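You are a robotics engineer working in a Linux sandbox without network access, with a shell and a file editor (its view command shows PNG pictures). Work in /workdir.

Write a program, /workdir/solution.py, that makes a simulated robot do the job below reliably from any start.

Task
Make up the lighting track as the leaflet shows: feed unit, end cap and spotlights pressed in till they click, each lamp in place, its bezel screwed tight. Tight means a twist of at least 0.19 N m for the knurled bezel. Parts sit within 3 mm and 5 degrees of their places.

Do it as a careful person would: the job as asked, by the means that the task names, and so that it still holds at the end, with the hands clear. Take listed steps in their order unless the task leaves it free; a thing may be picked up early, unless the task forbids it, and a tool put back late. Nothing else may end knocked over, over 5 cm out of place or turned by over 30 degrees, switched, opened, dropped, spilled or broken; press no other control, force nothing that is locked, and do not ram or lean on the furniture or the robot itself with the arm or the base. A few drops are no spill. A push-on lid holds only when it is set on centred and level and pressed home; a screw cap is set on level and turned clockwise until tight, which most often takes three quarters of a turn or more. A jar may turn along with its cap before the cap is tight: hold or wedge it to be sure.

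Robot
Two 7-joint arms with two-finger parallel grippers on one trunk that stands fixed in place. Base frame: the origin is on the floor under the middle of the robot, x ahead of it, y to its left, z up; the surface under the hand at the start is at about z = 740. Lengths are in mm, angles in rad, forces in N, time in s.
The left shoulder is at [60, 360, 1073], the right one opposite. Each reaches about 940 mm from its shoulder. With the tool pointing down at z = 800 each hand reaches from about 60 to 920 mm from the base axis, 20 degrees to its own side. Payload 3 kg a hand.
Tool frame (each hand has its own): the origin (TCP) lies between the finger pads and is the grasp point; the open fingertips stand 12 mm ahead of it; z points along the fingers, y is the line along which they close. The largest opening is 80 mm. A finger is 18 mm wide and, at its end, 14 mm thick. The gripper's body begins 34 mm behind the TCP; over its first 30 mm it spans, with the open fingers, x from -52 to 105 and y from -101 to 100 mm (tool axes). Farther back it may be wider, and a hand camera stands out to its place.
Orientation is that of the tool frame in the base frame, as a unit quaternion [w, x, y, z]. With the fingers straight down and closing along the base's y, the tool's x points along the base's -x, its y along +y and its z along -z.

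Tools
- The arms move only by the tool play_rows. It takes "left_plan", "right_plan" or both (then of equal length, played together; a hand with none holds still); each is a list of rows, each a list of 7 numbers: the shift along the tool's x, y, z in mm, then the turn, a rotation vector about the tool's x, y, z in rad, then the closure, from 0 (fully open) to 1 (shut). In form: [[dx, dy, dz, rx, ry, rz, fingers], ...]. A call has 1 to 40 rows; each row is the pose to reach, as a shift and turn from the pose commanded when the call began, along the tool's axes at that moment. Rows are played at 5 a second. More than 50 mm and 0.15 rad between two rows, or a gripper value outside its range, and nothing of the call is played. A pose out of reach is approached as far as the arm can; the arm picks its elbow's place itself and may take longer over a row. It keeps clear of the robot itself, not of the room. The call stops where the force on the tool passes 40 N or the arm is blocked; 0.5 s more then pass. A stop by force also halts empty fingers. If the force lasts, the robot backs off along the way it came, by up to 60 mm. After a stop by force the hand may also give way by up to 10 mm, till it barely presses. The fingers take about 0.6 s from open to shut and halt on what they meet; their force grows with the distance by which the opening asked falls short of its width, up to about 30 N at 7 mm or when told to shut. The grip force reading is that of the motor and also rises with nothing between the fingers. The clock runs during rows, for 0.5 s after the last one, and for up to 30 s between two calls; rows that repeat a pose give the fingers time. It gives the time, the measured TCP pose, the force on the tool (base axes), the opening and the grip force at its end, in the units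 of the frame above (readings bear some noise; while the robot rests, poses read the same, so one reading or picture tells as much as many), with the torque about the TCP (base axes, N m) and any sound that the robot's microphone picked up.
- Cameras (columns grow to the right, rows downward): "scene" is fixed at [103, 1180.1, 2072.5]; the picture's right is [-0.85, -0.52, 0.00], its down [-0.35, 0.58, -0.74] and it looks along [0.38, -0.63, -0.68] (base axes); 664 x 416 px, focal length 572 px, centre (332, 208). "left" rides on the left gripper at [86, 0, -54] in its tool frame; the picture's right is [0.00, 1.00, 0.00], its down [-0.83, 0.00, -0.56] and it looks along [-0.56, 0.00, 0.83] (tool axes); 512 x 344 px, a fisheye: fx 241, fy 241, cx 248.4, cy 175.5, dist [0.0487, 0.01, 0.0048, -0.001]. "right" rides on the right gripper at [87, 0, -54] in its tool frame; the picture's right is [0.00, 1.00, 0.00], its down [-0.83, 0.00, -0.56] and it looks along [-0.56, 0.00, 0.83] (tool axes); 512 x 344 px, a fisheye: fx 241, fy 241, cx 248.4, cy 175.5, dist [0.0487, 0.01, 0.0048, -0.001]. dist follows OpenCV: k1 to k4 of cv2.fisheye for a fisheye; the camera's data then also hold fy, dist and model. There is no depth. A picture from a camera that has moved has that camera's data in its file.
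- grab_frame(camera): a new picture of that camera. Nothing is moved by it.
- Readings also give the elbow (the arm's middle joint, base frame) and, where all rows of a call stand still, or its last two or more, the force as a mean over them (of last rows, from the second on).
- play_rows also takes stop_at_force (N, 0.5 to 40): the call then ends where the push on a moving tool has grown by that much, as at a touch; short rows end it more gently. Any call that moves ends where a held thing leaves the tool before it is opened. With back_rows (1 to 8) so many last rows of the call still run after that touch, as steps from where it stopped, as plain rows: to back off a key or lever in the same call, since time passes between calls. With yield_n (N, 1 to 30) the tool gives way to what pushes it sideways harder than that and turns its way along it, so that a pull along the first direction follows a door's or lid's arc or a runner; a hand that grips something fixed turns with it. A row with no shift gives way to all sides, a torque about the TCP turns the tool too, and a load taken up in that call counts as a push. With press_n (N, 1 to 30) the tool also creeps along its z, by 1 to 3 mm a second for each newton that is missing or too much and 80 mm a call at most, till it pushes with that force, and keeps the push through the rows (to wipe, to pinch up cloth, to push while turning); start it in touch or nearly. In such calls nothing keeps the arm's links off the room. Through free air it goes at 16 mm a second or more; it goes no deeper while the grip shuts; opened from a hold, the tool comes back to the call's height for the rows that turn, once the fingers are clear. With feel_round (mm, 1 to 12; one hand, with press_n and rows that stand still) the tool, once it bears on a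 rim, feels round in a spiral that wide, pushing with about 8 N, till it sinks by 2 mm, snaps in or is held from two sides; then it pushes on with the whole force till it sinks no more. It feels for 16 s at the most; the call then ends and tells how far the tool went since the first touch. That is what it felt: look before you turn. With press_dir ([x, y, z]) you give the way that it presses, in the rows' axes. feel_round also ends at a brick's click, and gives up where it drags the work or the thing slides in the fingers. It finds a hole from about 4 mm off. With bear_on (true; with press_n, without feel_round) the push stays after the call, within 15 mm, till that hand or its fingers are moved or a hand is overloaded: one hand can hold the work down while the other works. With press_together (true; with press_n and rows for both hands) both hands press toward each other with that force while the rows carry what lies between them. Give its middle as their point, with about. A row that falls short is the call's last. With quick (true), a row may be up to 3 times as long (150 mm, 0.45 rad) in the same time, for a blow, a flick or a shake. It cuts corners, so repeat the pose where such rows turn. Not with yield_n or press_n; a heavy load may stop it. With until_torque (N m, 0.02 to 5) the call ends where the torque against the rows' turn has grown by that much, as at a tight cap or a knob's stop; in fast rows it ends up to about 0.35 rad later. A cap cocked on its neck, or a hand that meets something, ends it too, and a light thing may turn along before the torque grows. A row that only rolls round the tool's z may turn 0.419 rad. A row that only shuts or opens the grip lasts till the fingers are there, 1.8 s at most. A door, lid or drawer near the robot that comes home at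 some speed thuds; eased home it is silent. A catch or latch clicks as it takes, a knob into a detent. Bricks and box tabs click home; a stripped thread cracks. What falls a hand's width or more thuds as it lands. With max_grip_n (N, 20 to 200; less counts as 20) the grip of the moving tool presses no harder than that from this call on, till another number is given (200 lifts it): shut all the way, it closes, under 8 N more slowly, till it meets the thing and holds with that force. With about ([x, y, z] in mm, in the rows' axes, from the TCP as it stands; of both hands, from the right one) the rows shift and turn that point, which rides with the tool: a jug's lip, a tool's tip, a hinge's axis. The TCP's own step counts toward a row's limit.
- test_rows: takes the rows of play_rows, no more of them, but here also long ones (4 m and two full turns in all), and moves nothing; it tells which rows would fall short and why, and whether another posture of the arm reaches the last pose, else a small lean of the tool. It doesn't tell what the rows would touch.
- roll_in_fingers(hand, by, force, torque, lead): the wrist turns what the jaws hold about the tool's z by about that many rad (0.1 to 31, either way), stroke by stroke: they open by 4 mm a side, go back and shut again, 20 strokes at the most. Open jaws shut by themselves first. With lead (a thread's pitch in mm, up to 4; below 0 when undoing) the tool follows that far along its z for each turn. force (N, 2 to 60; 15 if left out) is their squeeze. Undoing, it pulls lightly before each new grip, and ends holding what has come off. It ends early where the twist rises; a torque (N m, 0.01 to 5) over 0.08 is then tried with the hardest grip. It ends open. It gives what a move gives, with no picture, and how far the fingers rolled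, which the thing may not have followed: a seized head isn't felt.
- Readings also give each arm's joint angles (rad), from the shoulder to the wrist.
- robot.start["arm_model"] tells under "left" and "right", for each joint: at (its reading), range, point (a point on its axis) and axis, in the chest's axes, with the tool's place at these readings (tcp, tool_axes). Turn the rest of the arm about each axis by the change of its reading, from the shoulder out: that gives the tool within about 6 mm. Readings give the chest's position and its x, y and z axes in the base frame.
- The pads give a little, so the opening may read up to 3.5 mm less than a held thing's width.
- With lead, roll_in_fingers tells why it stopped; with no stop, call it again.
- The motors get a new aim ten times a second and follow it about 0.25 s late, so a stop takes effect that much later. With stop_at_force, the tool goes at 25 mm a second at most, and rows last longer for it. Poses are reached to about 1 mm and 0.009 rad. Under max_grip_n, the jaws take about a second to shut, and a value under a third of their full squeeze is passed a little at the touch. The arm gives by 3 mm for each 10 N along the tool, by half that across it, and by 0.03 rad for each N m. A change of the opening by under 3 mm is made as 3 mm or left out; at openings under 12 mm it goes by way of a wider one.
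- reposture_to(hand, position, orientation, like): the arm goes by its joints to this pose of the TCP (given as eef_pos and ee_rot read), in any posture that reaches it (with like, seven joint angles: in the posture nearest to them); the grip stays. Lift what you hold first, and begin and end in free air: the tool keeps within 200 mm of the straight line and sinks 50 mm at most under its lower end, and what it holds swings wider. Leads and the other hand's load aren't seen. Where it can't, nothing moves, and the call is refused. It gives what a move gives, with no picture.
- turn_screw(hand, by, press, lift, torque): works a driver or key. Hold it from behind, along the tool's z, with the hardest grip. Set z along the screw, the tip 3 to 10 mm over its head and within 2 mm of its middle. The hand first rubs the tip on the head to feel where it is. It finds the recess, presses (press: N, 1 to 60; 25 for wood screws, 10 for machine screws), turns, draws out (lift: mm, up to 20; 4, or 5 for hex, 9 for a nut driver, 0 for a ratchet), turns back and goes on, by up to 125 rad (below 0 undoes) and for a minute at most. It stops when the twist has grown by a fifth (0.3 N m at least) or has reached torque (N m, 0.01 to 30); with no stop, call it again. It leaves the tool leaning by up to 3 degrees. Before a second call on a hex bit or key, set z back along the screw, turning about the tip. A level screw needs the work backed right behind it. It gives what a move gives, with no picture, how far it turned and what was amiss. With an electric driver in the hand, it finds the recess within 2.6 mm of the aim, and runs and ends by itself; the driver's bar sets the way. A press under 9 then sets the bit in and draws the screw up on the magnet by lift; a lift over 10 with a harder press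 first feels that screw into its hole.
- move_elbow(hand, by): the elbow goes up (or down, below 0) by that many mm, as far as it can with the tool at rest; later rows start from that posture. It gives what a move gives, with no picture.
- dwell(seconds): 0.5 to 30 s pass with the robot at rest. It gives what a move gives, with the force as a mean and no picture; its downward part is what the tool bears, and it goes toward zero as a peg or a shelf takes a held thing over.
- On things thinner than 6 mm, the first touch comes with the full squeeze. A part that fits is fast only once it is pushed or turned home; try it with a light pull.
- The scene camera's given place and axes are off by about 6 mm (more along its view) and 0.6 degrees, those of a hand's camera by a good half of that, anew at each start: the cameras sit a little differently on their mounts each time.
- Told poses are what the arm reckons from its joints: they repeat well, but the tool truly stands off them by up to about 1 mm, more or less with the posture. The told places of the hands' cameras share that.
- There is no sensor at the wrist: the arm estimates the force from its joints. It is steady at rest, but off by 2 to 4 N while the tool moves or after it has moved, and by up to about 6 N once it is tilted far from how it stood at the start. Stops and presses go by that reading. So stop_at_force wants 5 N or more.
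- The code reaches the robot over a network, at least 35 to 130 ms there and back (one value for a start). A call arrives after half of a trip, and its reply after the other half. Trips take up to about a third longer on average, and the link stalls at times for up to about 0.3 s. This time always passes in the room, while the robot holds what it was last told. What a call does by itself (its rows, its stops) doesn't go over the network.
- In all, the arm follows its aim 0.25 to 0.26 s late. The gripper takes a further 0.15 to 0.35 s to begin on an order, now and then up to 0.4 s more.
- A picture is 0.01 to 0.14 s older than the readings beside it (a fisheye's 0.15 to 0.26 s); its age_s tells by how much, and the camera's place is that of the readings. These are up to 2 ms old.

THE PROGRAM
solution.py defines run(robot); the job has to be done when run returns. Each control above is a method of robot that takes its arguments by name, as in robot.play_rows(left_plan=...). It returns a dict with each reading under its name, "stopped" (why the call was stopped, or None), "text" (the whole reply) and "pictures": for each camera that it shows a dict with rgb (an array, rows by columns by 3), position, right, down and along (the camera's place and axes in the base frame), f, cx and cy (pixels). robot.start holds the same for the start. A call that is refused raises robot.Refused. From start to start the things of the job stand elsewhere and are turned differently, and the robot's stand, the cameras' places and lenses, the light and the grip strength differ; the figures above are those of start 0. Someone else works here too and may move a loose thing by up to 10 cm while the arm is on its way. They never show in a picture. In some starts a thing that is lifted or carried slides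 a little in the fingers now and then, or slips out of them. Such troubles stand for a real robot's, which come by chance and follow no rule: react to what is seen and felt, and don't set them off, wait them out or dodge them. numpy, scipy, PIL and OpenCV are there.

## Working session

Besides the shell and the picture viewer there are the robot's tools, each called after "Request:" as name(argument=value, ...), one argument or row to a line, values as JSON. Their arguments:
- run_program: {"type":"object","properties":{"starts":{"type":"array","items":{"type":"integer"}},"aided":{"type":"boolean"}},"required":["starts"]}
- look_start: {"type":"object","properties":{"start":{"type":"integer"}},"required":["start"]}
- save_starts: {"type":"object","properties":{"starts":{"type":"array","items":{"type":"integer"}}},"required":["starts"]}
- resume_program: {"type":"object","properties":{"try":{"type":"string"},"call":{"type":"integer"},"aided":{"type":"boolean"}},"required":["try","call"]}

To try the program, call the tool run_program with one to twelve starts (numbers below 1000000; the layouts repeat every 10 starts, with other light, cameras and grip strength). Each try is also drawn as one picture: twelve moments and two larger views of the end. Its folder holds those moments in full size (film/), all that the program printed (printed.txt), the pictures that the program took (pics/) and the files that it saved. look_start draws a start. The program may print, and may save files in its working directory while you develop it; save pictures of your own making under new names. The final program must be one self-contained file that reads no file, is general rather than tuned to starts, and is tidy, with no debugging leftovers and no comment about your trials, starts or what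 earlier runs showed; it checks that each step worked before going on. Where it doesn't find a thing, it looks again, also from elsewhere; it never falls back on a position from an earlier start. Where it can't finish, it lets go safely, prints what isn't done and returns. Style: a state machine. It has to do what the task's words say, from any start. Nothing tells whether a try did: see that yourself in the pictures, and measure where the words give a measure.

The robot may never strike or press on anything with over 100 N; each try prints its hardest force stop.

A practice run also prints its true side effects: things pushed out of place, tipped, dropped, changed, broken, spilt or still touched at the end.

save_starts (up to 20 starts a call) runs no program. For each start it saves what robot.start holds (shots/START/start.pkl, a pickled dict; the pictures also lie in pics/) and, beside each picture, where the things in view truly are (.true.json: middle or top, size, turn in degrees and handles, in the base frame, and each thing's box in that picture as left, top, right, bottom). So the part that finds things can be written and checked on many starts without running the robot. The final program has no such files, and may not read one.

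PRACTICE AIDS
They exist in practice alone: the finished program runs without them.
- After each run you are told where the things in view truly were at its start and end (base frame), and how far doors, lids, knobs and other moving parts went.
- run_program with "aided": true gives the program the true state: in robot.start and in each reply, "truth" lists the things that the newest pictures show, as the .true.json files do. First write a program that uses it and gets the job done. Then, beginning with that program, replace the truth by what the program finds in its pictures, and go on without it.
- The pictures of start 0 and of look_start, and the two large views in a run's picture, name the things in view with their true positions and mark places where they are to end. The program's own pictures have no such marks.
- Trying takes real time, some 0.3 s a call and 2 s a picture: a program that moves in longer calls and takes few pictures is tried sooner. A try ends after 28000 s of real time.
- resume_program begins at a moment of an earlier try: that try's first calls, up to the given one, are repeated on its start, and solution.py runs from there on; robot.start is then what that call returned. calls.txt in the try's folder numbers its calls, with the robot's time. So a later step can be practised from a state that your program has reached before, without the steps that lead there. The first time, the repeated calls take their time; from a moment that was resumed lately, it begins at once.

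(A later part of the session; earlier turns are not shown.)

Request:
run_program(
  starts=[100,101,102,103,104,105,106,107,108,109],
  aided=false,
)

```text
start 100: the program ran to its end; ended at 934 s after 307 calls; force stops 0; side effects: none; picture: runs/024_start100/film.png
truly, at the start (base frame, mm): lamp module middle [658.0, -233.0, 756.0], turned -94.0 degrees; lamp module middle [677.0, -299.0, 756.0], turned -120.0 degrees; lamp module middle [612.0, -40.0, 756.0], turned -120.0 degrees; track feed unit middle [815.0, 389.0, 778.0], turned -90.0 degrees; track end cap middle [697.0, -73.0, 754.0], turned -115.0 degrees; spotlight body middle [901.0, 484.0, 806.0], turned -90.0 degrees; knurled bezel middle [786.0, -325.0, 754.0], turned -93.0 degrees; spotlight body middle [815.0, 485.0, 806.0], turned -90.0 degrees; knurled bezel middle [758.0, -174.0, 754.0], turned -96.0 degrees; spotlight body middle [901.0, 388.0, 806.0], turned -90.0 degrees; knurled bezel middle [877.0, 16.0, 754.0], turned -73.0 degrees
truly, at the end (base frame, mm): lamp module middle [725.0, 215.0, 876.0], turned -55.0 degrees; lamp module middle [725.0, 125.0, 876.0], turned -46.0 degrees; lamp module middle [725.0, 35.0, 876.0], turned -119.0 degrees; track feed unit middle [725.0, 305.0, 792.0], turned -90.0 degrees; track end cap middle [725.0, -40.0, 774.0], turned -90.0 degrees; spotlight body middle [725.0, 215.0, 820.0], turned -90.0 degrees; knurled bezel middle [725.0, 215.0, 883.0], turned -41.0 degrees; spotlight body middle [725.0, 125.0, 820.0], turned -90.0 degrees; knurled bezel middle [725.0, 125.0, 883.0], turned -79.0 degrees; spotlight body middle [725.0, 35.0, 820.0], turned -90.0 degrees; knurled bezel middle [725.0, 35.0, 883.0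], turned 68.0 degrees
end cap: the fingers closed to 0 mm
The track is made up.

start 101: the program ran to its end; ended at 854 s after 267 calls; force stops 0; side effects: none; picture: runs/024_start101/film.png
truly, at the start (base frame, mm): lamp module middle [594.0, -140.0, 756.0], turned -64.0 degrees; lamp module middle [701.0, -229.0, 756.0], turned -83.0 degrees; lamp module middle [675.0, -68.0, 756.0], turned -63.0 degrees; track feed unit middle [684.0, 442.0, 778.0], turned -70.0 degrees; track end cap middle [841.0, -5.0, 754.0], turned -113.0 degrees; spotlight body middle [731.0, 562.0, 806.0], turned -70.0 degrees; knurled bezel middle [728.0, -318.0, 754.0], turned -88.0 degrees; spotlight body middle [651.0, 532.0, 806.0], turned -70.0 degrees; knurled bezel middle [703.0, -146.0, 754.0], turned -74.0 degrees; spotlight body middle [765.0, 472.0, 806.0], turned -70.0 degrees; knurled bezel middle [808.0, -136.0, 754.0], turned -75.0 degrees; slotted block middle [708.0, 502.0, 751.0], turned -70.0 degrees
truly, at the end (base frame, mm): lamp module middle [726.0, 215.0, 876.0], turned -34.0 degrees; lamp module middle [724.0, 125.0, 876.0], turned -68.0 degrees; lamp module middle [725.0, 34.0, 876.0], turned -85.0 degrees; track feed unit middle [725.0, 305.0, 792.0], turned -90.0 degrees; track end cap middle [725.0, -40.0, 774.0], turned -90.0 degrees; spotlight body middle [725.0, 215.0, 820.0], turned -90.0 degrees; knurled bezel middle [725.0, 215.0, 883.0], turned -35.0 degrees; spotlight body middle [725.0, 125.0, 820.0], turned -91.0 degrees; knurled bezel middle [725.0, 125.0, 883.0], turned -60.0 degrees; spotlight body middle [725.0, 35.0, 820.0], turned -90.0 degrees; knurled bezel middle [725.0, 35.0, 883.0], turned -59.0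 degrees; slotted block middle [708.0, 502.0, 751.0], turned -70.0 degrees
The track is made up.

start 102: the program ran to its end; ended at 1064 s after 332 calls; force stops 0; side effects: none; picture: runs/024_start102/film.png
truly, at the start (base frame, mm): lamp module middle [599.0, -76.0, 756.0], turned -105.0 degrees; lamp module middle [661.0, -252.0, 756.0], turned -56.0 degrees; lamp module middle [700.0, -109.0, 756.0], turned -71.0 degrees; track feed unit middle [750.0, 460.0, 778.0], turned -120.0 degrees; track end cap middle [808.0, 42.0, 754.0], turned -103.0 degrees; spotlight body middle [872.0, 500.0, 806.0], turned -120.0 degrees; knurled bezel middle [818.0, -285.0, 754.0], turned -116.0 degrees; spotlight body middle [798.0, 543.0, 806.0], turned -120.0 degrees; knurled bezel middle [807.0, -197.0, 754.0], turned -107.0 degrees; spotlight body middle [824.0, 417.0, 806.0], turned -120.0 degrees; knurled bezel middle [801.0, -80.0, 754.0], turned -90.0 degrees
truly, at the end (base frame, mm): lamp module middle [725.0, 215.0, 876.0], turned -83.0 degrees; lamp module middle [725.0, 125.0, 876.0], turned -18.0 degrees; lamp module middle [725.0, 36.0, 876.0], turned -65.0 degrees; track feed unit middle [725.0, 305.0, 792.0], turned -90.0 degrees; track end cap middle [725.0, -40.0, 774.0], turned -90.0 degrees; spotlight body middle [725.0, 215.0, 820.0], turned -90.0 degrees; knurled bezel middle [725.0, 215.0, 883.0], turned -31.0 degrees; spotlight body middle [725.0, 125.0, 820.0], turned -90.0 degrees; knurled bezel middle [725.0, 125.0, 883.0], turned -92.0 degrees; spotlight body middle [725.0, 35.0, 820.0], turned -90.0 degrees; knurled bezel middle [725.0, 35.0, 883.0], turned -122.0 degrees
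black spotlight: it isn't where it was
green lamp: it doesn't show on its seat
black bezel: it isn't where it was
The track is made up.

start 103: the program ran to its end; ended at 855 s after 280 calls; force stops 0; side effects: none; picture: runs/024_start103/film.png
truly, at the start (base frame, mm): lamp module middle [647.0, -26.0, 756.0], turned -82.0 degrees; lamp module middle [667.0, -141.0, 756.0], turned -62.0 degrees; lamp module middle [725.0, -48.0, 756.0], turned -76.0 degrees; track feed unit middle [681.0, 528.0, 778.0], turned -53.0 degrees; track end cap middle [809.0, 130.0, 754.0], turned -83.0 degrees; spotlight body middle [692.0, 657.0, 806.0], turned -53.0 degrees; knurled bezel middle [808.0, -204.0, 754.0], turned -79.0 degrees; spotlight body middle [623.0, 605.0, 806.0], turned -53.0 degrees; knurled bezel middle [803.0, -100.0, 754.0], turned -59.0 degrees; spotlight body middle [750.0, 580.0, 806.0], turned -53.0 degrees; knurled bezel middle [817.0, -5.0, 754.0], turned -88.0 degrees
truly, at the end (base frame, mm): lamp module middle [724.0, 315.0, 876.0], turned -69.0 degrees; lamp module middle [725.0, 225.0, 876.0], turned -33.0 degrees; lamp module middle [725.0, 135.0, 876.0], turned -68.0 degrees; track feed unit middle [725.0, 405.0, 792.0], turned -90.0 degrees; track end cap middle [725.0, 60.0, 774.0], turned -90.0 degrees; spotlight body middle [725.0, 315.0, 820.0], turned -90.0 degrees; knurled bezel middle [725.0, 315.0, 883.0], turned -34.0 degrees; spotlight body middle [725.0, 225.0, 820.0], turned -91.0 degrees; knurled bezel middle [725.0, 225.0, 883.0], turned -45.0 degrees; spotlight body middle [725.0, 135.0, 820.0], turned -90.0 degrees; knurled bezel middle [725.0, 135.0, 883.0], turned -98.0 degrees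; slotted block middle [687.0, 593.0, 751.0], turned -53.0 degrees
gold bezel: it has slipped out of the fingers
The track is made up.

start 104: the program ran to its end; ended at 983 s after 324 calls; force stops 0; side effects: none; picture: runs/024_start104/film.png
truly, at the start (base frame, mm): lamp module middle [615.0, -78.0, 756.0], turned -121.0 degrees; lamp module middle [651.0, -288.0, 756.0], turned -58.0 degrees; lamp module middle [713.0, -145.0, 756.0], turned -112.0 degrees; track feed unit middle [742.0, 447.0, 778.0], turned -119.0 degrees; track end cap middle [671.0, -2.0, 754.0], turned -87.0 degrees; spotlight body middle [864.0, 488.0, 806.0], turned -119.0 degrees; knurled bezel middle [773.0, -267.0, 754.0], turned -91.0 degrees; spotlight body middle [789.0, 531.0, 806.0], turned -119.0 degrees; knurled bezel middle [805.0, -181.0, 754.0], turned -94.0 degrees; spotlight body middle [817.0, 405.0, 806.0], turned -119.0 degrees; knurled bezel middle [809.0, -102.0, 754.0], turned -103.0 degrees; slotted block middle [803.0, 468.0, 751.0], turned -119.0 degrees
truly, at the end (base frame, mm): lamp module middle [725.0, 214.0, 876.0], turned -97.0 degrees; lamp module middle [725.0, 125.0, 876.0], turned -15.0 degrees; lamp module middle [726.0, 35.0, 876.0], turned -103.0 degrees; track feed unit middle [725.0, 305.0, 792.0], turned -91.0 degrees; track end cap middle [725.0, -40.0, 774.0], turned -89.0 degrees; spotlight body middle [725.0, 215.0, 820.0], turned -90.0 degrees; knurled bezel middle [725.0, 215.0, 883.0], turned -61.0 degrees; spotlight body middle [725.0, 125.0, 820.0], turned -90.0 degrees; knurled bezel middle [725.0, 125.0, 883.0], turned -69.0 degrees; spotlight body middle [725.0, 35.0, 820.0], turned -91.0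 degrees; knurled bezel middle [725.0, 35.0, 883.0], turned -93.0 degrees
feed unit: it is stuck 9 mm over its seat
gold bezel: it has slipped out of the fingers
gold bezel: it has slipped out of the fingers
The track is made up.

start 105: the program ran to its end; ended at 904 s after 295 calls; force stops 0; side effects: none; picture: runs/024_start105/film.png
truly, at the start (base frame, mm): lamp module middle [666.0, -199.0, 756.0], turned -71.0 degrees; lamp module middle [731.0, -237.0, 756.0], turned -101.0 degrees; lamp module middle [623.0, -106.0, 756.0], turned -127.0 degrees; track feed unit middle [616.0, 475.0, 778.0], turned -106.0 degrees; track end cap middle [814.0, 90.0, 754.0], turned -82.0 degrees; spotlight body middle [724.0, 545.0, 806.0], turned -106.0 degrees; knurled bezel middle [840.0, -265.0, 754.0], turned -87.0 degrees; spotlight body middle [642.0, 568.0, 806.0], turned -106.0 degrees; knurled bezel middle [804.0, -187.0, 754.0], turned -97.0 degrees; spotlight body middle [698.0, 452.0, 806.0], turned -106.0 degrees; knurled bezel middle [815.0, -88.0, 754.0], turned -70.0 degrees
truly, at the end (base frame, mm): lamp module middle [725.0, 215.0, 876.0], turned -33.0 degrees; lamp module middle [725.0, 124.0, 876.0], turned -63.0 degrees; lamp module middle [725.0, 34.0, 876.0], turned -119.0 degrees; track feed unit middle [725.0, 305.0, 792.0], turned -90.0 degrees; track end cap middle [725.0, -40.0, 774.0], turned -90.0 degrees; spotlight body middle [725.0, 215.0, 820.0], turned -90.0 degrees; knurled bezel middle [725.0, 215.0, 883.0], turned -56.0 degrees; spotlight body middle [725.0, 125.0, 820.0], turned -90.0 degrees; knurled bezel middle [725.0, 125.0, 883.0], turned -45.0 degrees; spotlight body middle [725.0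, 35.0, 820.0], turned -89.0 degrees; knurled bezel middle [725.0, 35.0, 883.0], turned -61.0 degrees; slotted block middle [670.0, 510.0, 751.0], turned -106.0 degrees
The track is made up.

start 106: the program ran to its end; ended at 888 s after 294 calls; force stops 0; side effects: none; picture: runs/024_start106/film.png
truly, at the start (base frame, mm): lamp module middle [645.0, 10.0, 756.0], turned -118.0 degrees; lamp module middle [666.0, -77.0, 756.0], turned -74.0 degrees; lamp module middle [586.0, 95.0, 756.0], turned -86.0 degrees; track feed unit middle [567.0, 597.0, 778.0], turned -123.0 degrees; track end cap middle [676.0, 127.0, 754.0], turned -68.0 degrees; spotlight body middle [692.0, 630.0, 806.0], turned -123.0 degrees; knurled bezel middle [802.0, -107.0, 754.0], turned -107.0 degrees; spotlight body middle [620.0, 677.0, 806.0], turned -123.0 degrees; knurled bezel middle [743.0, -12.0, 754.0], turned -58.0 degrees; spotlight body middle [639.0, 550.0, 806.0], turned -123.0 degrees; knurled bezel middle [904.0, 196.0, 754.0], turned -115.0 degrees
truly, at the end (base frame, mm): lamp module middle [725.0, 415.0, 876.0], turned -81.0 degrees; lamp module middle [725.0, 325.0, 876.0], turned -36.0 degrees; lamp module middle [724.0, 235.0, 876.0], turned -63.0 degrees; track feed unit middle [725.0, 505.0, 792.0], turned -90.0 degrees; track end cap middle [725.0, 160.0, 774.0], turned -90.0 degrees; spotlight body middle [725.0, 415.0, 820.0], turned -90.0 degrees; knurled bezel middle [725.0, 415.0, 883.0], turned -26.0 degrees; spotlight body middle [725.0, 325.0, 820.0], turned -90.0 degrees; knurled bezel middle [725.0, 325.0, 883.0], turned -57.0 degrees; spotlight body middle [725.0, 235.0, 820.0], turned -89.0 degrees; knurled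 bezel middle [725.0, 235.0, 883.0], turned -134.0 degrees; slotted block middle [630.0, 614.0, 751.0], turned -123.0 degrees
feed unit: it has slipped out of the fingers
green lamp: it has slipped out of the fingers
The track is made up.

start 107: the program ran to its end; ended at 942 s after 294 calls; force stops 0; side effects: none; picture: runs/024_start107/film.png
truly, at the start (base frame, mm): lamp module middle [607.0, -138.0, 756.0], turned -53.0 degrees; lamp module middle [601.0, -281.0, 756.0], turned -68.0 degrees; lamp module middle [681.0, -122.0, 756.0], turned -66.0 degrees; track feed unit middle [822.0, 433.0, 778.0], turned -105.0 degrees; track end cap middle [823.0, 5.0, 754.0], turned -103.0 degrees; spotlight body middle [931.0, 503.0, 806.0], turned -105.0 degrees; knurled bezel middle [799.0, -312.0, 754.0], turned -71.0 degrees; spotlight body middle [848.0, 526.0, 806.0], turned -105.0 degrees; knurled bezel middle [757.0, -213.0, 754.0], turned -71.0 degrees; spotlight body middle [905.0, 410.0, 806.0], turned -105.0 degrees; knurled bezel middle [767.0, -92.0, 754.0], turned -78.0 degrees
truly, at the end (base frame, mm): lamp module middle [725.0, 215.0, 876.0], turned -23.0 degrees; lamp module middle [724.0, 125.0, 876.0], turned -31.0 degrees; lamp module middle [725.0, 34.0, 876.0], turned -59.0 degrees; track feed unit middle [725.0, 305.0, 792.0], turned -90.0 degrees; track end cap middle [725.0, -40.0, 774.0], turned -90.0 degrees; spotlight body middle [725.0, 215.0, 820.0], turned -90.0 degrees; knurled bezel middle [725.0, 215.0, 883.0], turned -19.0 degrees; spotlight body middle [725.0, 125.0, 820.0], turned -90.0 degrees; knurled bezel middle [725.0, 125.0, 883.0], turned -54.0 degrees; spotlight body middle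 [725.0, 35.0, 820.0], turned -90.0 degrees; knurled bezel middle [725.0, 35.0, 883.0], turned -34.0 degrees
black spotlight: it isn't where it was
The track is made up.

start 108: the program ran to its end; ended at 1060 s after 326 calls; force stops 0; side effects: none; picture: runs/024_start108/film.png
truly, at the start (base frame, mm): lamp module middle [685.0, -201.0, 756.0], turned -66.0 degrees; lamp module middle [658.0, -278.0, 756.0], turned -70.0 degrees; lamp module middle [610.0, -134.0, 756.0], turned -73.0 degrees; track feed unit middle [727.0, 411.0, 778.0], turned -111.0 degrees; track end cap middle [830.0, 89.0, 754.0], turned -115.0 degrees; spotlight body middle [842.0, 470.0, 806.0], turned -111.0 degrees; knurled bezel middle [911.0, -151.0, 754.0], turned -127.0 degrees; spotlight body middle [761.0, 501.0, 806.0], turned -111.0 degrees; knurled bezel middle [798.0, -221.0, 754.0], turned -85.0 degrees; spotlight body middle [807.0, 380.0, 806.0], turned -111.0 degrees; knurled bezel middle [794.0, -100.0, 754.0], turned -64.0 degrees; slotted block middle [784.0, 441.0, 751.0], turned -111.0 degrees
truly, at the end (base frame, mm): lamp module middle [726.0, 215.0, 876.0], turned -29.0 degrees; lamp module middle [726.0, 125.0, 876.0], turned -34.0 degrees; lamp module middle [725.0, 35.0, 876.0], turned -58.0 degrees; track feed unit middle [725.0, 305.0, 792.0], turned -90.0 degrees; track end cap middle [725.0, -40.0, 774.0], turned -90.0 degrees; spotlight body middle [725.0, 215.0, 820.0], turned -90.0 degrees; knurled bezel middle [725.0, 215.0, 883.0], turned 75.0 degrees; spotlight body middle [725.0, 125.0, 820.0], turned -90.0 degrees; knurled bezel middle [725.0, 125.0, 883.0], turned -62.0 degrees; spotlight body middle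 [725.0, 35.0, 820.0], turned -90.0 degrees; knurled bezel middle [725.0, 35.0, 883.0], turned -26.0 degrees
feed unit: it is stuck 9 mm over its seat
black spotlight: it has slipped out of the fingers
The track is made up.

start 109: the program ran to its end; ended at 872 s after 279 calls; force stops 0; side effects: none; picture: runs/024_start109/film.png
truly, at the start (base frame, mm): lamp module middle [694.0, -201.0, 756.0], turned -115.0 degrees; lamp module middle [614.0, -170.0, 756.0], turned -80.0 degrees; lamp module middle [586.0, -102.0, 756.0], turned -76.0 degrees; track feed unit middle [819.0, 336.0, 778.0], turned -59.0 degrees; track end cap middle [819.0, 120.0, 754.0], turned -109.0 degrees; spotlight body middle [844.0, 463.0, 806.0], turned -59.0 degrees; knurled bezel middle [881.0, -234.0, 754.0], turned -115.0 degrees; spotlight body middle [770.0, 419.0, 806.0], turned -59.0 degrees; knurled bezel middle [767.0, -237.0, 754.0], turned -88.0 degrees; spotlight body middle [893.0, 380.0, 806.0], turned -59.0 degrees; knurled bezel middle [776.0, -128.0, 754.0], turned -90.0 degrees; slotted block middle [831.0, 400.0, 751.0], turned -59.0 degrees
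truly, at the end (base frame, mm): lamp module middle [725.0, 214.0, 876.0], turned -79.0 degrees; lamp module middle [725.0, 125.0, 876.0], turned -57.0 degrees; lamp module middle [725.0, 34.0, 876.0], turned -61.0 degrees; track feed unit middle [725.0, 305.0, 792.0], turned -90.0 degrees; track end cap middle [725.0, -40.0, 774.0], turned -90.0 degrees; spotlight body middle [725.0, 215.0, 820.0], turned -90.0 degrees; knurled bezel middle [725.0, 215.0, 883.0], turned -92.0 degrees; spotlight body middle [725.0, 125.0, 820.0], turned -91.0 degrees; knurled bezel middle [725.0, 125.0, 883.0], turned -57.0 degrees; spotlight body middle [725.0, 35.0, 820.0], turned -90.0 degrees; knurled bezel middle [725.0, 35.0, 883.0], turned -43.0 degrees
The track is made up.
```

View /workdir/runs/024_start102/film.png

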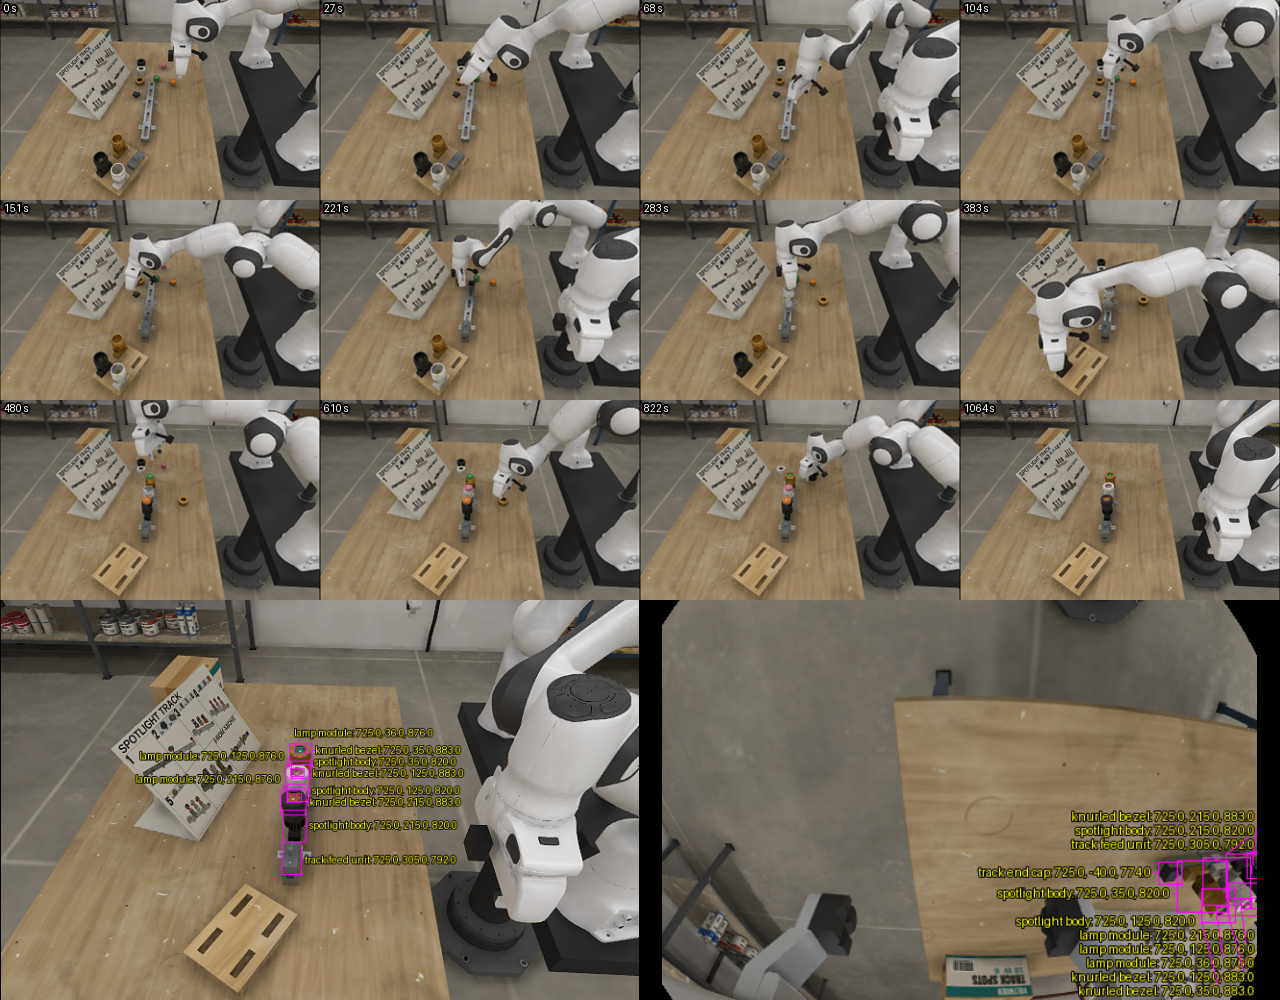

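```bash
cd /workdir && ls runs/024_start102 && cat runs/024_start102/printed.txt && tail -60 runs/024_start102/calls.txt | cut -c1-260
```

```text
calls.txt
film
film.png
pics
printed.txt
solution.py
black spotlight: it isn't where it was
green lamp: it doesn't show on its seat
black bezel: it isn't where it was
The track is made up.
273 811.4 s play_rows
274 817.6 s play_rows
275 817.7 s grab_frame
276 818.0 s test_rows
277 819.3 s play_rows
278 821.7 s play_rows
279 823.8 s play_rows
280 830.7 s play_rows
281 830.8 s grab_frame
282 833.1 s play_rows
283 836.9 s play_rows
284 838.2 s play_rows
285 841.2 s play_rows
286 843.2 s play_rows
287 844.2 s play_rows
288 895.0 s roll_in_fingers
289 907.5 s roll_in_fingers
290 908.6 s play_rows
291 910.6 s play_rows
292 910.7 s grab_frame
293 917.4 s play_rows
294 920.6 s play_rows
295 925.6 s play_rows
296 925.7 s grab_frame
297 925.9 s test_rows
298 927.4 s play_rows
299 929.7 s play_rows
300 931.5 s play_rows
301 935.2 s play_rows
302 935.2 s grab_frame
303 942.1 s play_rows
304 943.4 s play_rows
305 944.7 s play_rows
306 946.7 s play_rows
307 951.8 s play_rows
308 958.0 s play_rows
309 958.1 s grab_frame
310 958.3 s test_rows
311 959.7 s play_rows
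312 962.1 s play_rows
313 963.7 s play_rows
314 970.0 s play_rows
315 970.0 s grab_frame
316 972.6 s play_rows
317 973.6 s play_rows
318 974.6 s play_rows
319 978.4 s play_rows
320 979.7 s play_rows
321 982.7 s play_rows
322 985.1 s play_rows
323 986.1 s play_rows
324 987.1 s play_rows
325 988.1 s play_rows
326 1038.2 s roll_in_fingers
327 1051.2 s roll_in_fingers
328 1052.4 s play_rows
329 1054.4 s play_rows
330 1054.5 s grab_frame
331 1059.9 s play_rows
332 1064.3 s play_rows
```

```bash
cd /workdir && cat src/60_job.py
```

```text
# ---------------------------------------------------------------------------- the job

LOOKOUTS = ((600, 130), (680, 450))     # x and distance to the arm's own side of the places to look from
HINT, SEEN, SURE = 0.42, 0.56, 0.68     # scores at which a find is worth a second look, counts, and is beyond doubt
PATIENCE = 24                           # setbacks and relays for one part
SHOW_IN_HAND = (BODY, LAMP, BEZEL)      # of the others the fingers hide too much to better what the grip tells
TIGHT = 0.45                            # N m: what is asked for, plus the noise of the reading
# How far over its seat a part can first touch something.
ENTRY = {FEED: TONGUE, BODY: TONGUE, CAP: TONGUE, LAMP: CUP_RIM - CUP_FLOOR, BEZEL: CUP_FLOOR + 32 - BEZEL_TIGHT}


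class State(Enum):
    SURVEY = auto()
    CHOOSE = auto()
    SEARCH = auto()
    SHOVE = auto()
    APPROACH = auto()
    GRIP = auto()
    CARRY = auto()
    SET_DOWN = auto()
    INSERT = auto()
    PRESS = auto()
    SCREW = auto()
    CHECK = auto()
    RECOVER = auto()
    FINISH = auto()


class Job:
    """The state machine.  Each state is a method that returns the next state or raises a Setback."""

    def __init__(self, robot):
        self.arms = [Arm(robot, "left"), Arm(robot, "right")]
        self.scene = Scene()
        self.arm = self.arms[0]         # the arm at work
        self.part = self.plan = None
        self.hold = None                # the part's pose in the tool frame while it is held
        self.gripped = None             # the same, as it was when the fingers closed
        self.seat = None                # where the part goes, as last seen
        self.looks = 0                  # at a part since the last one that led to a grip
        self.tries = 0                  # setbacks in the present grip

    def run(self):
        state = State.SURVEY
        while state is not State.FINISH:
            try:
                state = getattr(self, state.name.lower())()
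            except Exception as setback:
                thing = self.part or self.scene.track
                print(f"{thing.name}: {setback}")
                thing.setbacks += 1
                state = State.RECOVER
        self.finish()

    # -- moving

    def go(self, arm, target):
        """Bring an arm to a pose, with the other one out of its way."""
        for other in self.arms:
            if other is not arm:
                self.park(other)
        self.arm, arm.parked = arm, False
        arm.follow(self.scene.path(arm, target, None if self.hold is None else self.part, self.hold))

    def park(self, arm):
        if not arm.parked:
            arm.follow(self.scene.path(arm, arm.home))
            arm.parked = True

    def nearest_arm(self, point):
        return min(self.arms, key=lambda arm: norm(arm.shoulder - point))

    def withdraw(self):
        self.arm.move(backed_off(self.arm.pose, HOVER), 20.0)

    def let_go(self):
        self.part.pose, self.hold = self.arm.pose @ self.hold, None
        self.arm.set_opening(spread(self.arm.opening))

    def tool_for(self, goal):
        """The tool pose that puts the held part at a goal, with the least turn of the hand."""
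        now = self.arm.pose @ self.hold
        if self.part.shape.round:
            turned = goal[:3, :3].T @ now[:3, :3]
            goal = spun(goal, np.arctan2(turned[1, 0] - turned[0, 1], turned[0, 0] + turned[1, 1]))
        else:
            goal = min(alike_poses(self.part.shape, goal), key=lambda each: angle_between(each, now))
        return goal @ inv(self.hold)

    def rehearse(self, pick):
        """Ask the robot whether the arm gets to the part and on to its goal."""
        arm, place = self.plan.arm, self.plan.goal @ self.plan.grip
        way = arm.glide(lifted(pick, 100), lifted(place, 60))
        poses = [pick] + way[::len(way) // 12 + 1] + [lifted(place, 60), place]
        short = arm.short_rows(poses)
        for row in (1, len(poses)):
            if row in short:
                self.part.bad_tools.append(poses[row - 1])
                raise Setback("the arm can't take the grasp")

    # -- looking

    def look_from(self, arm, tool):
        self.go(arm, tool)
        return arm.look()

    def look_round(self, arm, target, distance, angles):
        """Pictures of a place from those of some (roll, lean) that the arm can take."""
        for roll, lean in angles:
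            tool = arm.aimed(target, distance, roll, lean)
            if tool is not None:
                with suppress(Setback):
                    yield self.look_from(arm, lifted(tool, max(0, LOWEST_LOOK - tool[2, 3])))

    def look_over_table(self, arms, failures):
        """Pictures of the whole table, from elsewhere after each failure."""
        change = (failures + 1) % 3 - 1
        for arm in arms:
            for x, y in LOOKOUTS:
                side = np.sign(arm.shoulder[1])
                yield self.look_from(arm, frame((x - 70 * abs(change), y * side, 1060), attitude(0.6 * change * side)))

    def calibrate(self, arm):
        """Learn from the track, seen from several sides, how the camera sits on the hand."""
        track = self.scene.track
        along = np.clip(apply(inv(track.pose), arm.shoulder)[0], -100, 130)
        near, far = apply(track.pose, [(along, 0, TRACK_TOP), (along - np.copysign(200, along), 0, TRACK_TOP)])
        views = [*self.look_round(arm, near, 240, ((0, -0.3), (1.2, 0), (0, 0.3), (-1.2, 0))),
                 *self.look_round(arm, far, 240, ((-1.2, 0), (0, 0)))]
        slack = (5, 5, 3, 0.004, 0.004, 0.02, 4, 4, 4, 0.012, 0.012, 0.012)
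        pose, support, error = best_of([fit_edges(views, TRACK, track.pose @ frame((0, across, 0)), slack,
                                                  self.scene.things(track), (9, 6, 4, 3, 2, 2))
                                        for across in (-5, 0, 5)])
        if len(views) < 3 or support < 0.75:
            return False
        track.pose, arm.mount_error = pose, arm.mount_error @ error
        return True

    def find(self, part, views, least):
        """Look all over some pictures for a part that stands as it is supplied."""
        others, rests = self.scene.things(part), upright_rests(part.shape)
        pose, score = best_of([Search(view, part, others).best(rests) for view in views])
        if score >= least:
            part.pose = pose
        return score >= least

    def find_again(self, part, view):
        """Look for a part where it was, then all over the picture."""
        pose, score = Search(view, part, self.scene.things(part), 0.6 * part.tumbled).judge(part.pose)
        if score >= (0.5 if part.tumbled else 0.64):
            part.pose = pose
            return True
        return not part.tumbled and self.find(part, [view], 0.66)

    def loose_near(self, place, distance):
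        return [part for part in self.scene.parts if part is not self.part and not part.done and part.pose is not None
                and norm((part.centre() - place)[:2]) < distance]

    def likely_places(self, part):
        """Places where a missing part may be, the likeliest first; each picture is taken only once it is needed."""
        def seeds(views):
            for view in views:
                yield from Search(view, part, self.scene.things(part)).seeds(TABLE + 25, 2 + part.searches)

        arms = self.arms
        if part.last_seen is not None:
            place = np.r_[part.last_seen[:2], TABLE + 25]
            arms = sorted(arms, key=lambda arm: norm(arm.shoulder - place))
            places = [place, *seeds(self.look_round(arms[0], place, 360, [(0, -0.3)]))]
            yield from sorted(places, key=lambda each: norm(each - place) or 150)
        yield from seeds(self.look_over_table(arms, part.searches - 1))

    def examine(self, part, place, roll):
        """The best (pose, score) for a part round a place, from close by.  Neighbours that are gone go missing."""
        angles = np.array([(0, -0.45), (1.5, 0), (-1.5, 0), (0, 0.25)]) + (roll, 0)
        views = list(self.look_round(self.nearest_arm(place), place, 260, angles))
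        if len(views) < 2:
            return None, 0.0
        for other in self.loose_near(place, 120):
            others = self.scene.things(other)
            fits = [Search(view, other, others, 0.6).judge(other.pose)
                    for view in views if view.shows(other.centre()[None], others)[0]]
            if len(fits) > 1 and best_of(fits)[1] < 0.5:
                other.go_missing(other.centre())
        likely = [part.seat()] + ([] if part.taken_from is None else [part.taken_from])
        return Sighting(views, part, self.scene.things(part)).best(place, likely)

    def see_hold(self, view):
        """Learn from a picture how the part now sits in the fingers; False if it doesn't show."""
        pose, score = fit_held(view, self.part.shape, view.tool @ self.hold)
        if score >= 0.45:
            self.hold = inv(view.tool) @ pose
        return score >= 0.45

    # -- states

    def survey(self):
        """Find the track, the leaflet and the parts, and calibrate the cameras."""
        scene, track = self.scene, self.scene.track
        views = list(self.look_over_table(self.arms[::-1], track.setbacks))
        pose, support = best_of(map(find_track, views[::2]))
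        if support < 0.7:
            raise Setback("it can't be seen")
        track.pose = pose
        behind = apply(pose, (0, 280, 130))
        arm = self.nearest_arm(behind)
        pose, score = find_leaflet(list(self.look_round(arm, behind, 420, [(0, 0.6)])) + views[::2])
        scene.leaflet.pose = pose if score > 0.3 else None
        for part in sorted(scene.parts, key=lambda part: -part.shape.radius):
            self.find(part, views, SEEN)
        calibrated = [self.calibrate(each) for each in sorted(self.arms, key=lambda each: each is arm)]
        if not (all if track.setbacks < 2 else any)(calibrated):
            raise Setback("the cameras can't be calibrated on it")
        for part in self.loose_near(track.centre(), np.inf):
            part.pose, _ = best_of([Search(view, part, scene.things(part)).judge(part.pose) for view in views])
        scene.place_block()
        return State.CHOOSE

    def choose(self):
        """Pick the next part of the leaflet's present step, and plan its way."""
        scene = self.scene
        open_parts = [part for part in scene.parts if not part.done and part.setbacks + part.relays < PATIENCE]
        ready = [part for part in open_parts if part.needs.done]
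        if not ready:
            return State.FINISH
        ready = [part for part in ready if part.rank() == min(map(Thing.rank, ready))]
        for self.part in open_parts:
            if self.part.pose is None and (self.part in ready or self.part.searches == 0):
                return State.SEARCH
        if ready[0].shape is BODY:
            for self.part in open_parts:
                self.plan = early_plan(scene, self.arms, self.part) if self.part.shape.round else None
                if self.plan:
                    return State.APPROACH
        fallen = [part for part in ready if part.tumbled and part.relays < PATIENCE / 3]
        for parts in (fallen, [part for part in ready if part not in fallen]):
            plans = [(Planner(scene, self.arms, part).best(), part) for part in parts]
            if any(plan for plan, _ in plans):
                self.plan, self.part = min(plans, key=lambda pair: pair[0].cost if pair[0] else np.inf)
                return State.APPROACH
            for self.part in parts:
                self.plan = Planner(scene, self.arms, self.part).best_shove()
                if self.plan:
                    return State.SHOVE
        self.part = min(ready, key=lambda part: part.blocked)
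        self.part.blocked += 1
        self.part.setbacks += 3
        self.part.go_missing(self.part.centre())
        raise Setback("no grasp is in reach and clear")

    def search(self):
        """Look for a part that may lie in any way: first round the place where it last was, then all over the table."""
        part, examined, (pose, score) = self.part, [], (None, 0.0)
        roll = 0.4 * np.sin(2 * part.searches)
        part.searches += 1
        for place in self.likely_places(part):
            if all(norm(place - other) > 45 for other in examined):
                examined.append(place)
                pose, score = self.examine(part, place, roll)
                if HINT < score < SURE:
                    second = self.examine(part, apply(pose, part.shape.centre), roll - 0.6)
                    pose, score = best_of([(pose, score), second])
                if score >= SEEN:
                    break
        if score < SEEN:
            part.setbacks += 4
            raise Setback("it can't be found")
        part.pose, part.tumbled, part.searches = pose, True, 0
        part.done = (part.fast or part.shape is LAMP) and part.on_seat(5.0 if part.fast else 3.0)
        return State.CHOOSE

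    def shove(self):
        """Push or drag a part that no grasp can take, with the fingers shut."""
        part, plan, arm = self.part, self.plan, self.plan.arm
        arm.set_opening(0, move=False)
        self.go(arm, lifted(plan.start, HOVER))
        part.go_missing(part.centre() + plan.shift / 2)
        part.relays += 1
        if arm.lower(lifted(plan.start, -8 * plan.drags), 8.0, 3.0) > 10 + 10 * plan.drags:
            raise Setback("the fingers met something")
        stroke = [shifted(arm.pose, share * plan.shift) for share in np.linspace(0, 1, 24)]
        if plan.drags:
            arm.press(stroke, 10.0)
        else:
            arm.play(stroke, stop_at_force=14.0)
        arm.move(lifted(shifted(arm.pose, -0.1 * plan.shift), HOVER), 20.0)
        arm.set_opening(FULL_OPENING, move=False)
        return State.CHOOSE

    def approach(self):
        """Hover over the part and look again, for things may have been moved."""
        part, plan, scene = self.part, self.plan, self.scene
        before = part.pose
        plan.arm.set_opening(spread(plan.width), move=False)
        view = self.look_from(plan.arm, backed_off(before @ plan.grip, HOVER))
        if not self.find_again(part, view):
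            part.go_missing(part.centre())
            raise Setback("it isn't where it was")
        for other in self.loose_near(part.centre(), 200):
            if not other.tumbled and view.shows(other.centre()[None], [part])[0]:
                self.find_again(other, view)
        pick = part.pose @ plan.grip
        if (norm(part.pose[:3, 3] - before[:3, 3]) < 15 and angle_between(part.pose, before) < 0.1
                and np.isfinite(plan.arm.strain(pick))
                and hand_gap(plan.arm, pick, spread(plan.width), scene.things(part), [scene.block, part.host], 1) > 1):
            self.looks = 0
            self.rehearse(pick)
            return State.GRIP
        self.looks += 1
        if self.looks % 4 == 0:
            raise Setback("its place doesn't settle")
        return State.CHOOSE

    def grip(self):
        """Go down round the part and close the fingers on it."""
        part, plan, arm = self.part, self.plan, self.arm
        pick = part.pose @ plan.grip
        arm.move(backed_off(pick, min(HOVER, highest(part.shape, part.pose) - lowest(fingers(0), pick) + 8)), 25.0)
        met = arm.lower(pick, 8.0, 4.0) > 2.5
        if not met:
            arm.set_opening(0)
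        if met or abs(arm.opening - plan.width) > 5:
            if part.setbacks:
                part.bad_tools.append(pick)
                part.go_missing(part.centre())
            raise Setback("the fingers met something" if met else f"the fingers closed to {arm.opening:.0f} mm")
        self.hold = inv(arm.pose) @ part.pose
        self.hold[1, 3] -= apply(self.hold, plan.grip[:3, 3])[1]
        self.gripped = self.hold
        seated = part.needs.done and part.shape is not LAMP and part.on_seat(6.0)
        self.seat, self.tries = part.seat(), 0
        part.taken_from, part.pose = part.pose, None
        arm.sounds.clear()
        if seated:
            return State.SCREW if part.shape is BEZEL else State.PRESS
        return State.CARRY

    def carry(self):
        plan = self.plan
        self.go(plan.arm, lifted(plan.goal @ plan.grip, ENTRY[self.part.shape] + 20 if plan.final else 45))
        if plan.final and abs(plan.arm.opening - plan.width) > 6:
            raise Setback("it has shifted in the fingers")
        return State.INSERT if plan.final else State.SET_DOWN

    def set_down(self):
        """Lower the part till it touches the table, and let go."""
        part, goal = self.part, self.plan.goal
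        seen = part.shape not in SHOW_IN_HAND or self.see_hold(self.arm.look())
        height = self.arm.lower(lifted(self.tool_for(goal), -12)) - 12
        if height > 10 and self.tries < 4:
            raise Setback("its stop isn't free")
        self.let_go()
        part.pose, part.tumbled = frame((*part.pose[:2, 3], goal[2, 3]), goal[:3, :3]), False
        part.relays += 1
        if self.tries or not seen or abs(height) > 4 or goal[2, 2] < 0.999:
            part.go_missing(part.centre())
        self.withdraw()
        return State.CHOOSE

    def insert(self):
        """See the part and its seat in one picture, line them up and go down till it bears on the seat."""
        part, arm, host = self.part, self.arm, self.part.host
        view = arm.look()
        if (self.tries or part.shape in SHOW_IN_HAND) and not self.see_hold(view):
            raise Setback("it doesn't show in the fingers")
        others = self.scene.things(host) + [replace(part, pose=view.tool @ self.hold)]
        slack = (1.2, 1.2, 0.6, 0.002, 0.002, 0.003 if host.shape is TRACK else 0.02)
        pose, support, _ = fit_edges([view], host.shape, host.pose, slack, others, (8, 5, 3, 2, 2))
        self.seat = (pose if support > 0.5 else host.pose) @ frame(part.place)
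        target = self.tool_for(self.seat)
        if part.shape is LAMP:
            target = lifted(target, max(0, apply(host.pose, (0, 0, CUP_RIM))[2] + 2 - lowest(fingers(0), target)))
        if hand_gap(arm, lifted(target, 4), arm.opening, self.scene.things(), [host, part.needs], 0) <= 0:
            raise Setback("as it sits in the fingers, there is no room for the hand")
        foot = apply(self.hold, (0, 0, part.shape.bounds.low[2]))
        arm.settle(lifted(self.tool_for(self.seat), ENTRY[part.shape] + 5), foot)
        arm.sounds.clear()
        arm.lower(lifted(target, 0 if part.shape is LAMP else -3))

        def height():
            return arm.pose[2, 3] - target[2, 3]

        if not part.shape.round and 4 < height() < TONGUE - 3:
            arm.push(-height() - 3, 14.0)
        if height() > (14 if part.shape is BEZEL else 4):
            arm.press([arm.pose] * 5, 10.0, feel_round=5)
        if height() > {BEZEL: 14, LAMP: 4}.get(part.shape, 8):
            raise Setback(f"it is stuck {height():.0f} mm over its seat")
        if part.shape is LAMP:
            self.let_go()
        return {LAMP: State.CHECK, BEZEL: State.SCREW}.get(part.shape, State.PRESS)

    def press(self):
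        """Press the part in till it clicks, feeling for the middle if need be.  If no click is heard, pull lightly."""
        arm, part = self.arm, self.part
        for force in (26.0, 32.0):
            if not arm.heard("snap"):
                arm.push(-22, force)
            if not arm.heard("snap"):
                arm.press([arm.pose] * 8, 30.0, feel_round=2)
        level = (arm.pose @ self.hold)[2, 3] - self.seat[2, 3] < 3
        part.fast = arm.heard("snap") or (level and arm.push(6, 10.0))
        if not part.fast:
            raise Setback("it doesn't click")
        self.let_go()
        return State.CHECK

    def screw(self):
        """Start the bezel on its thread, then turn it till it is tight."""
        arm, part = self.arm, self.part

        def on_thread():
            return (arm.pose @ self.hold)[2, 3] - self.seat[2, 3] < THREAD_TRAVEL + 2.5

        turns = [np.r_[0, 0, 0, -0.1 * k * UP] for k in range(1, 13)]
        arm.press([nudged(arm.pose, self.seat[:3, 3], np.eye(3), step) for step in turns], 6.0)
        if not on_thread():
            arm.press([arm.pose] * 5, 8.0, feel_round=3)
        if not on_thread():
            raise Setback("it doesn't take on the thread")
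        self.let_go()
        upright = attitude(arm.bearing(arm.pose) + arm.roll(arm.pose))
        arm.settle(frame(apply(self.seat, (0, 0, 18 + THREAD_TRAVEL)), upright))
        for _ in range(4):
            rolled, stopped = arm.twist(16.0, TIGHT, THREAD_PITCH)
            part.fast = stopped and rolled < 1.0
            if part.fast:
                break
        arm.set_opening(spread(self.plan.width))
        if not part.fast:
            part.go_missing(part.centre())
            raise Setback("it doesn't get tight")
        return State.CHECK

    def check(self):
        """Draw back and see that the part sits on its seat."""
        part = self.part
        self.withdraw()
        slack = (1.5, 1.5, 1.5, 0.01, 0.01, 0 if part.shape.round else 0.02)
        part.pose, support, _ = fit_edges([self.arm.look()], part.shape, self.seat, slack, self.scene.things(part))
        if support < 0.55 or not part.on_seat(5.0 if part.fast else 3.5):
            part.go_missing(part.centre())
            raise Setback("it doesn't show on its seat")
        part.done = True
        return State.CHOOSE

    def recover(self):
        """Get clear after a setback, and go on from what is left."""
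        arm, part = self.arm, self.part
        if part is None:
            return State.SURVEY if self.scene.track.setbacks < 3 else State.FINISH
        if part.setbacks > PATIENCE + 5:
            return State.FINISH
        if self.hold is not None:
            arm.set_opening(0)
            if arm.opening > 6:
                self.hold, self.tries = self.gripped, self.tries + 1
                if self.tries > 1:
                    self.plan = way_down(self.scene, arm, part, self.hold, self.tries - 2)
                return State.CARRY
            self.hold = None
            part.go_missing((arm.pose @ inv(self.plan.grip) @ frame(part.shape.centre))[:3, 3])
        elif arm.closure == 1:
            arm.set_opening(spread(arm.opening))
        if arm.pose[2, 3] < LOWEST_LOOK:
            self.withdraw()
        arm.set_opening(FULL_OPENING, move=False)
        return State.CHOOSE

    def finish(self):
        """Let go of what is still held, take the hands away and tell what is left."""
        with suppress(Setback):
            if self.hold is not None:
                self.arm.lower(lifted(self.arm.pose, TABLE + 15 - self.arm.pose[2, 3]), 8.0, 5.0)
                self.let_go()
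                self.withdraw()
        for arm in self.arms:
            with suppress(Setback):
                self.park(arm)
        left = [part.name for part in self.scene.parts if not part.done]
        print("Not done: " + ", ".join(left) if left else "The track is made up.")


def run(robot):
    Job(robot).run()
```

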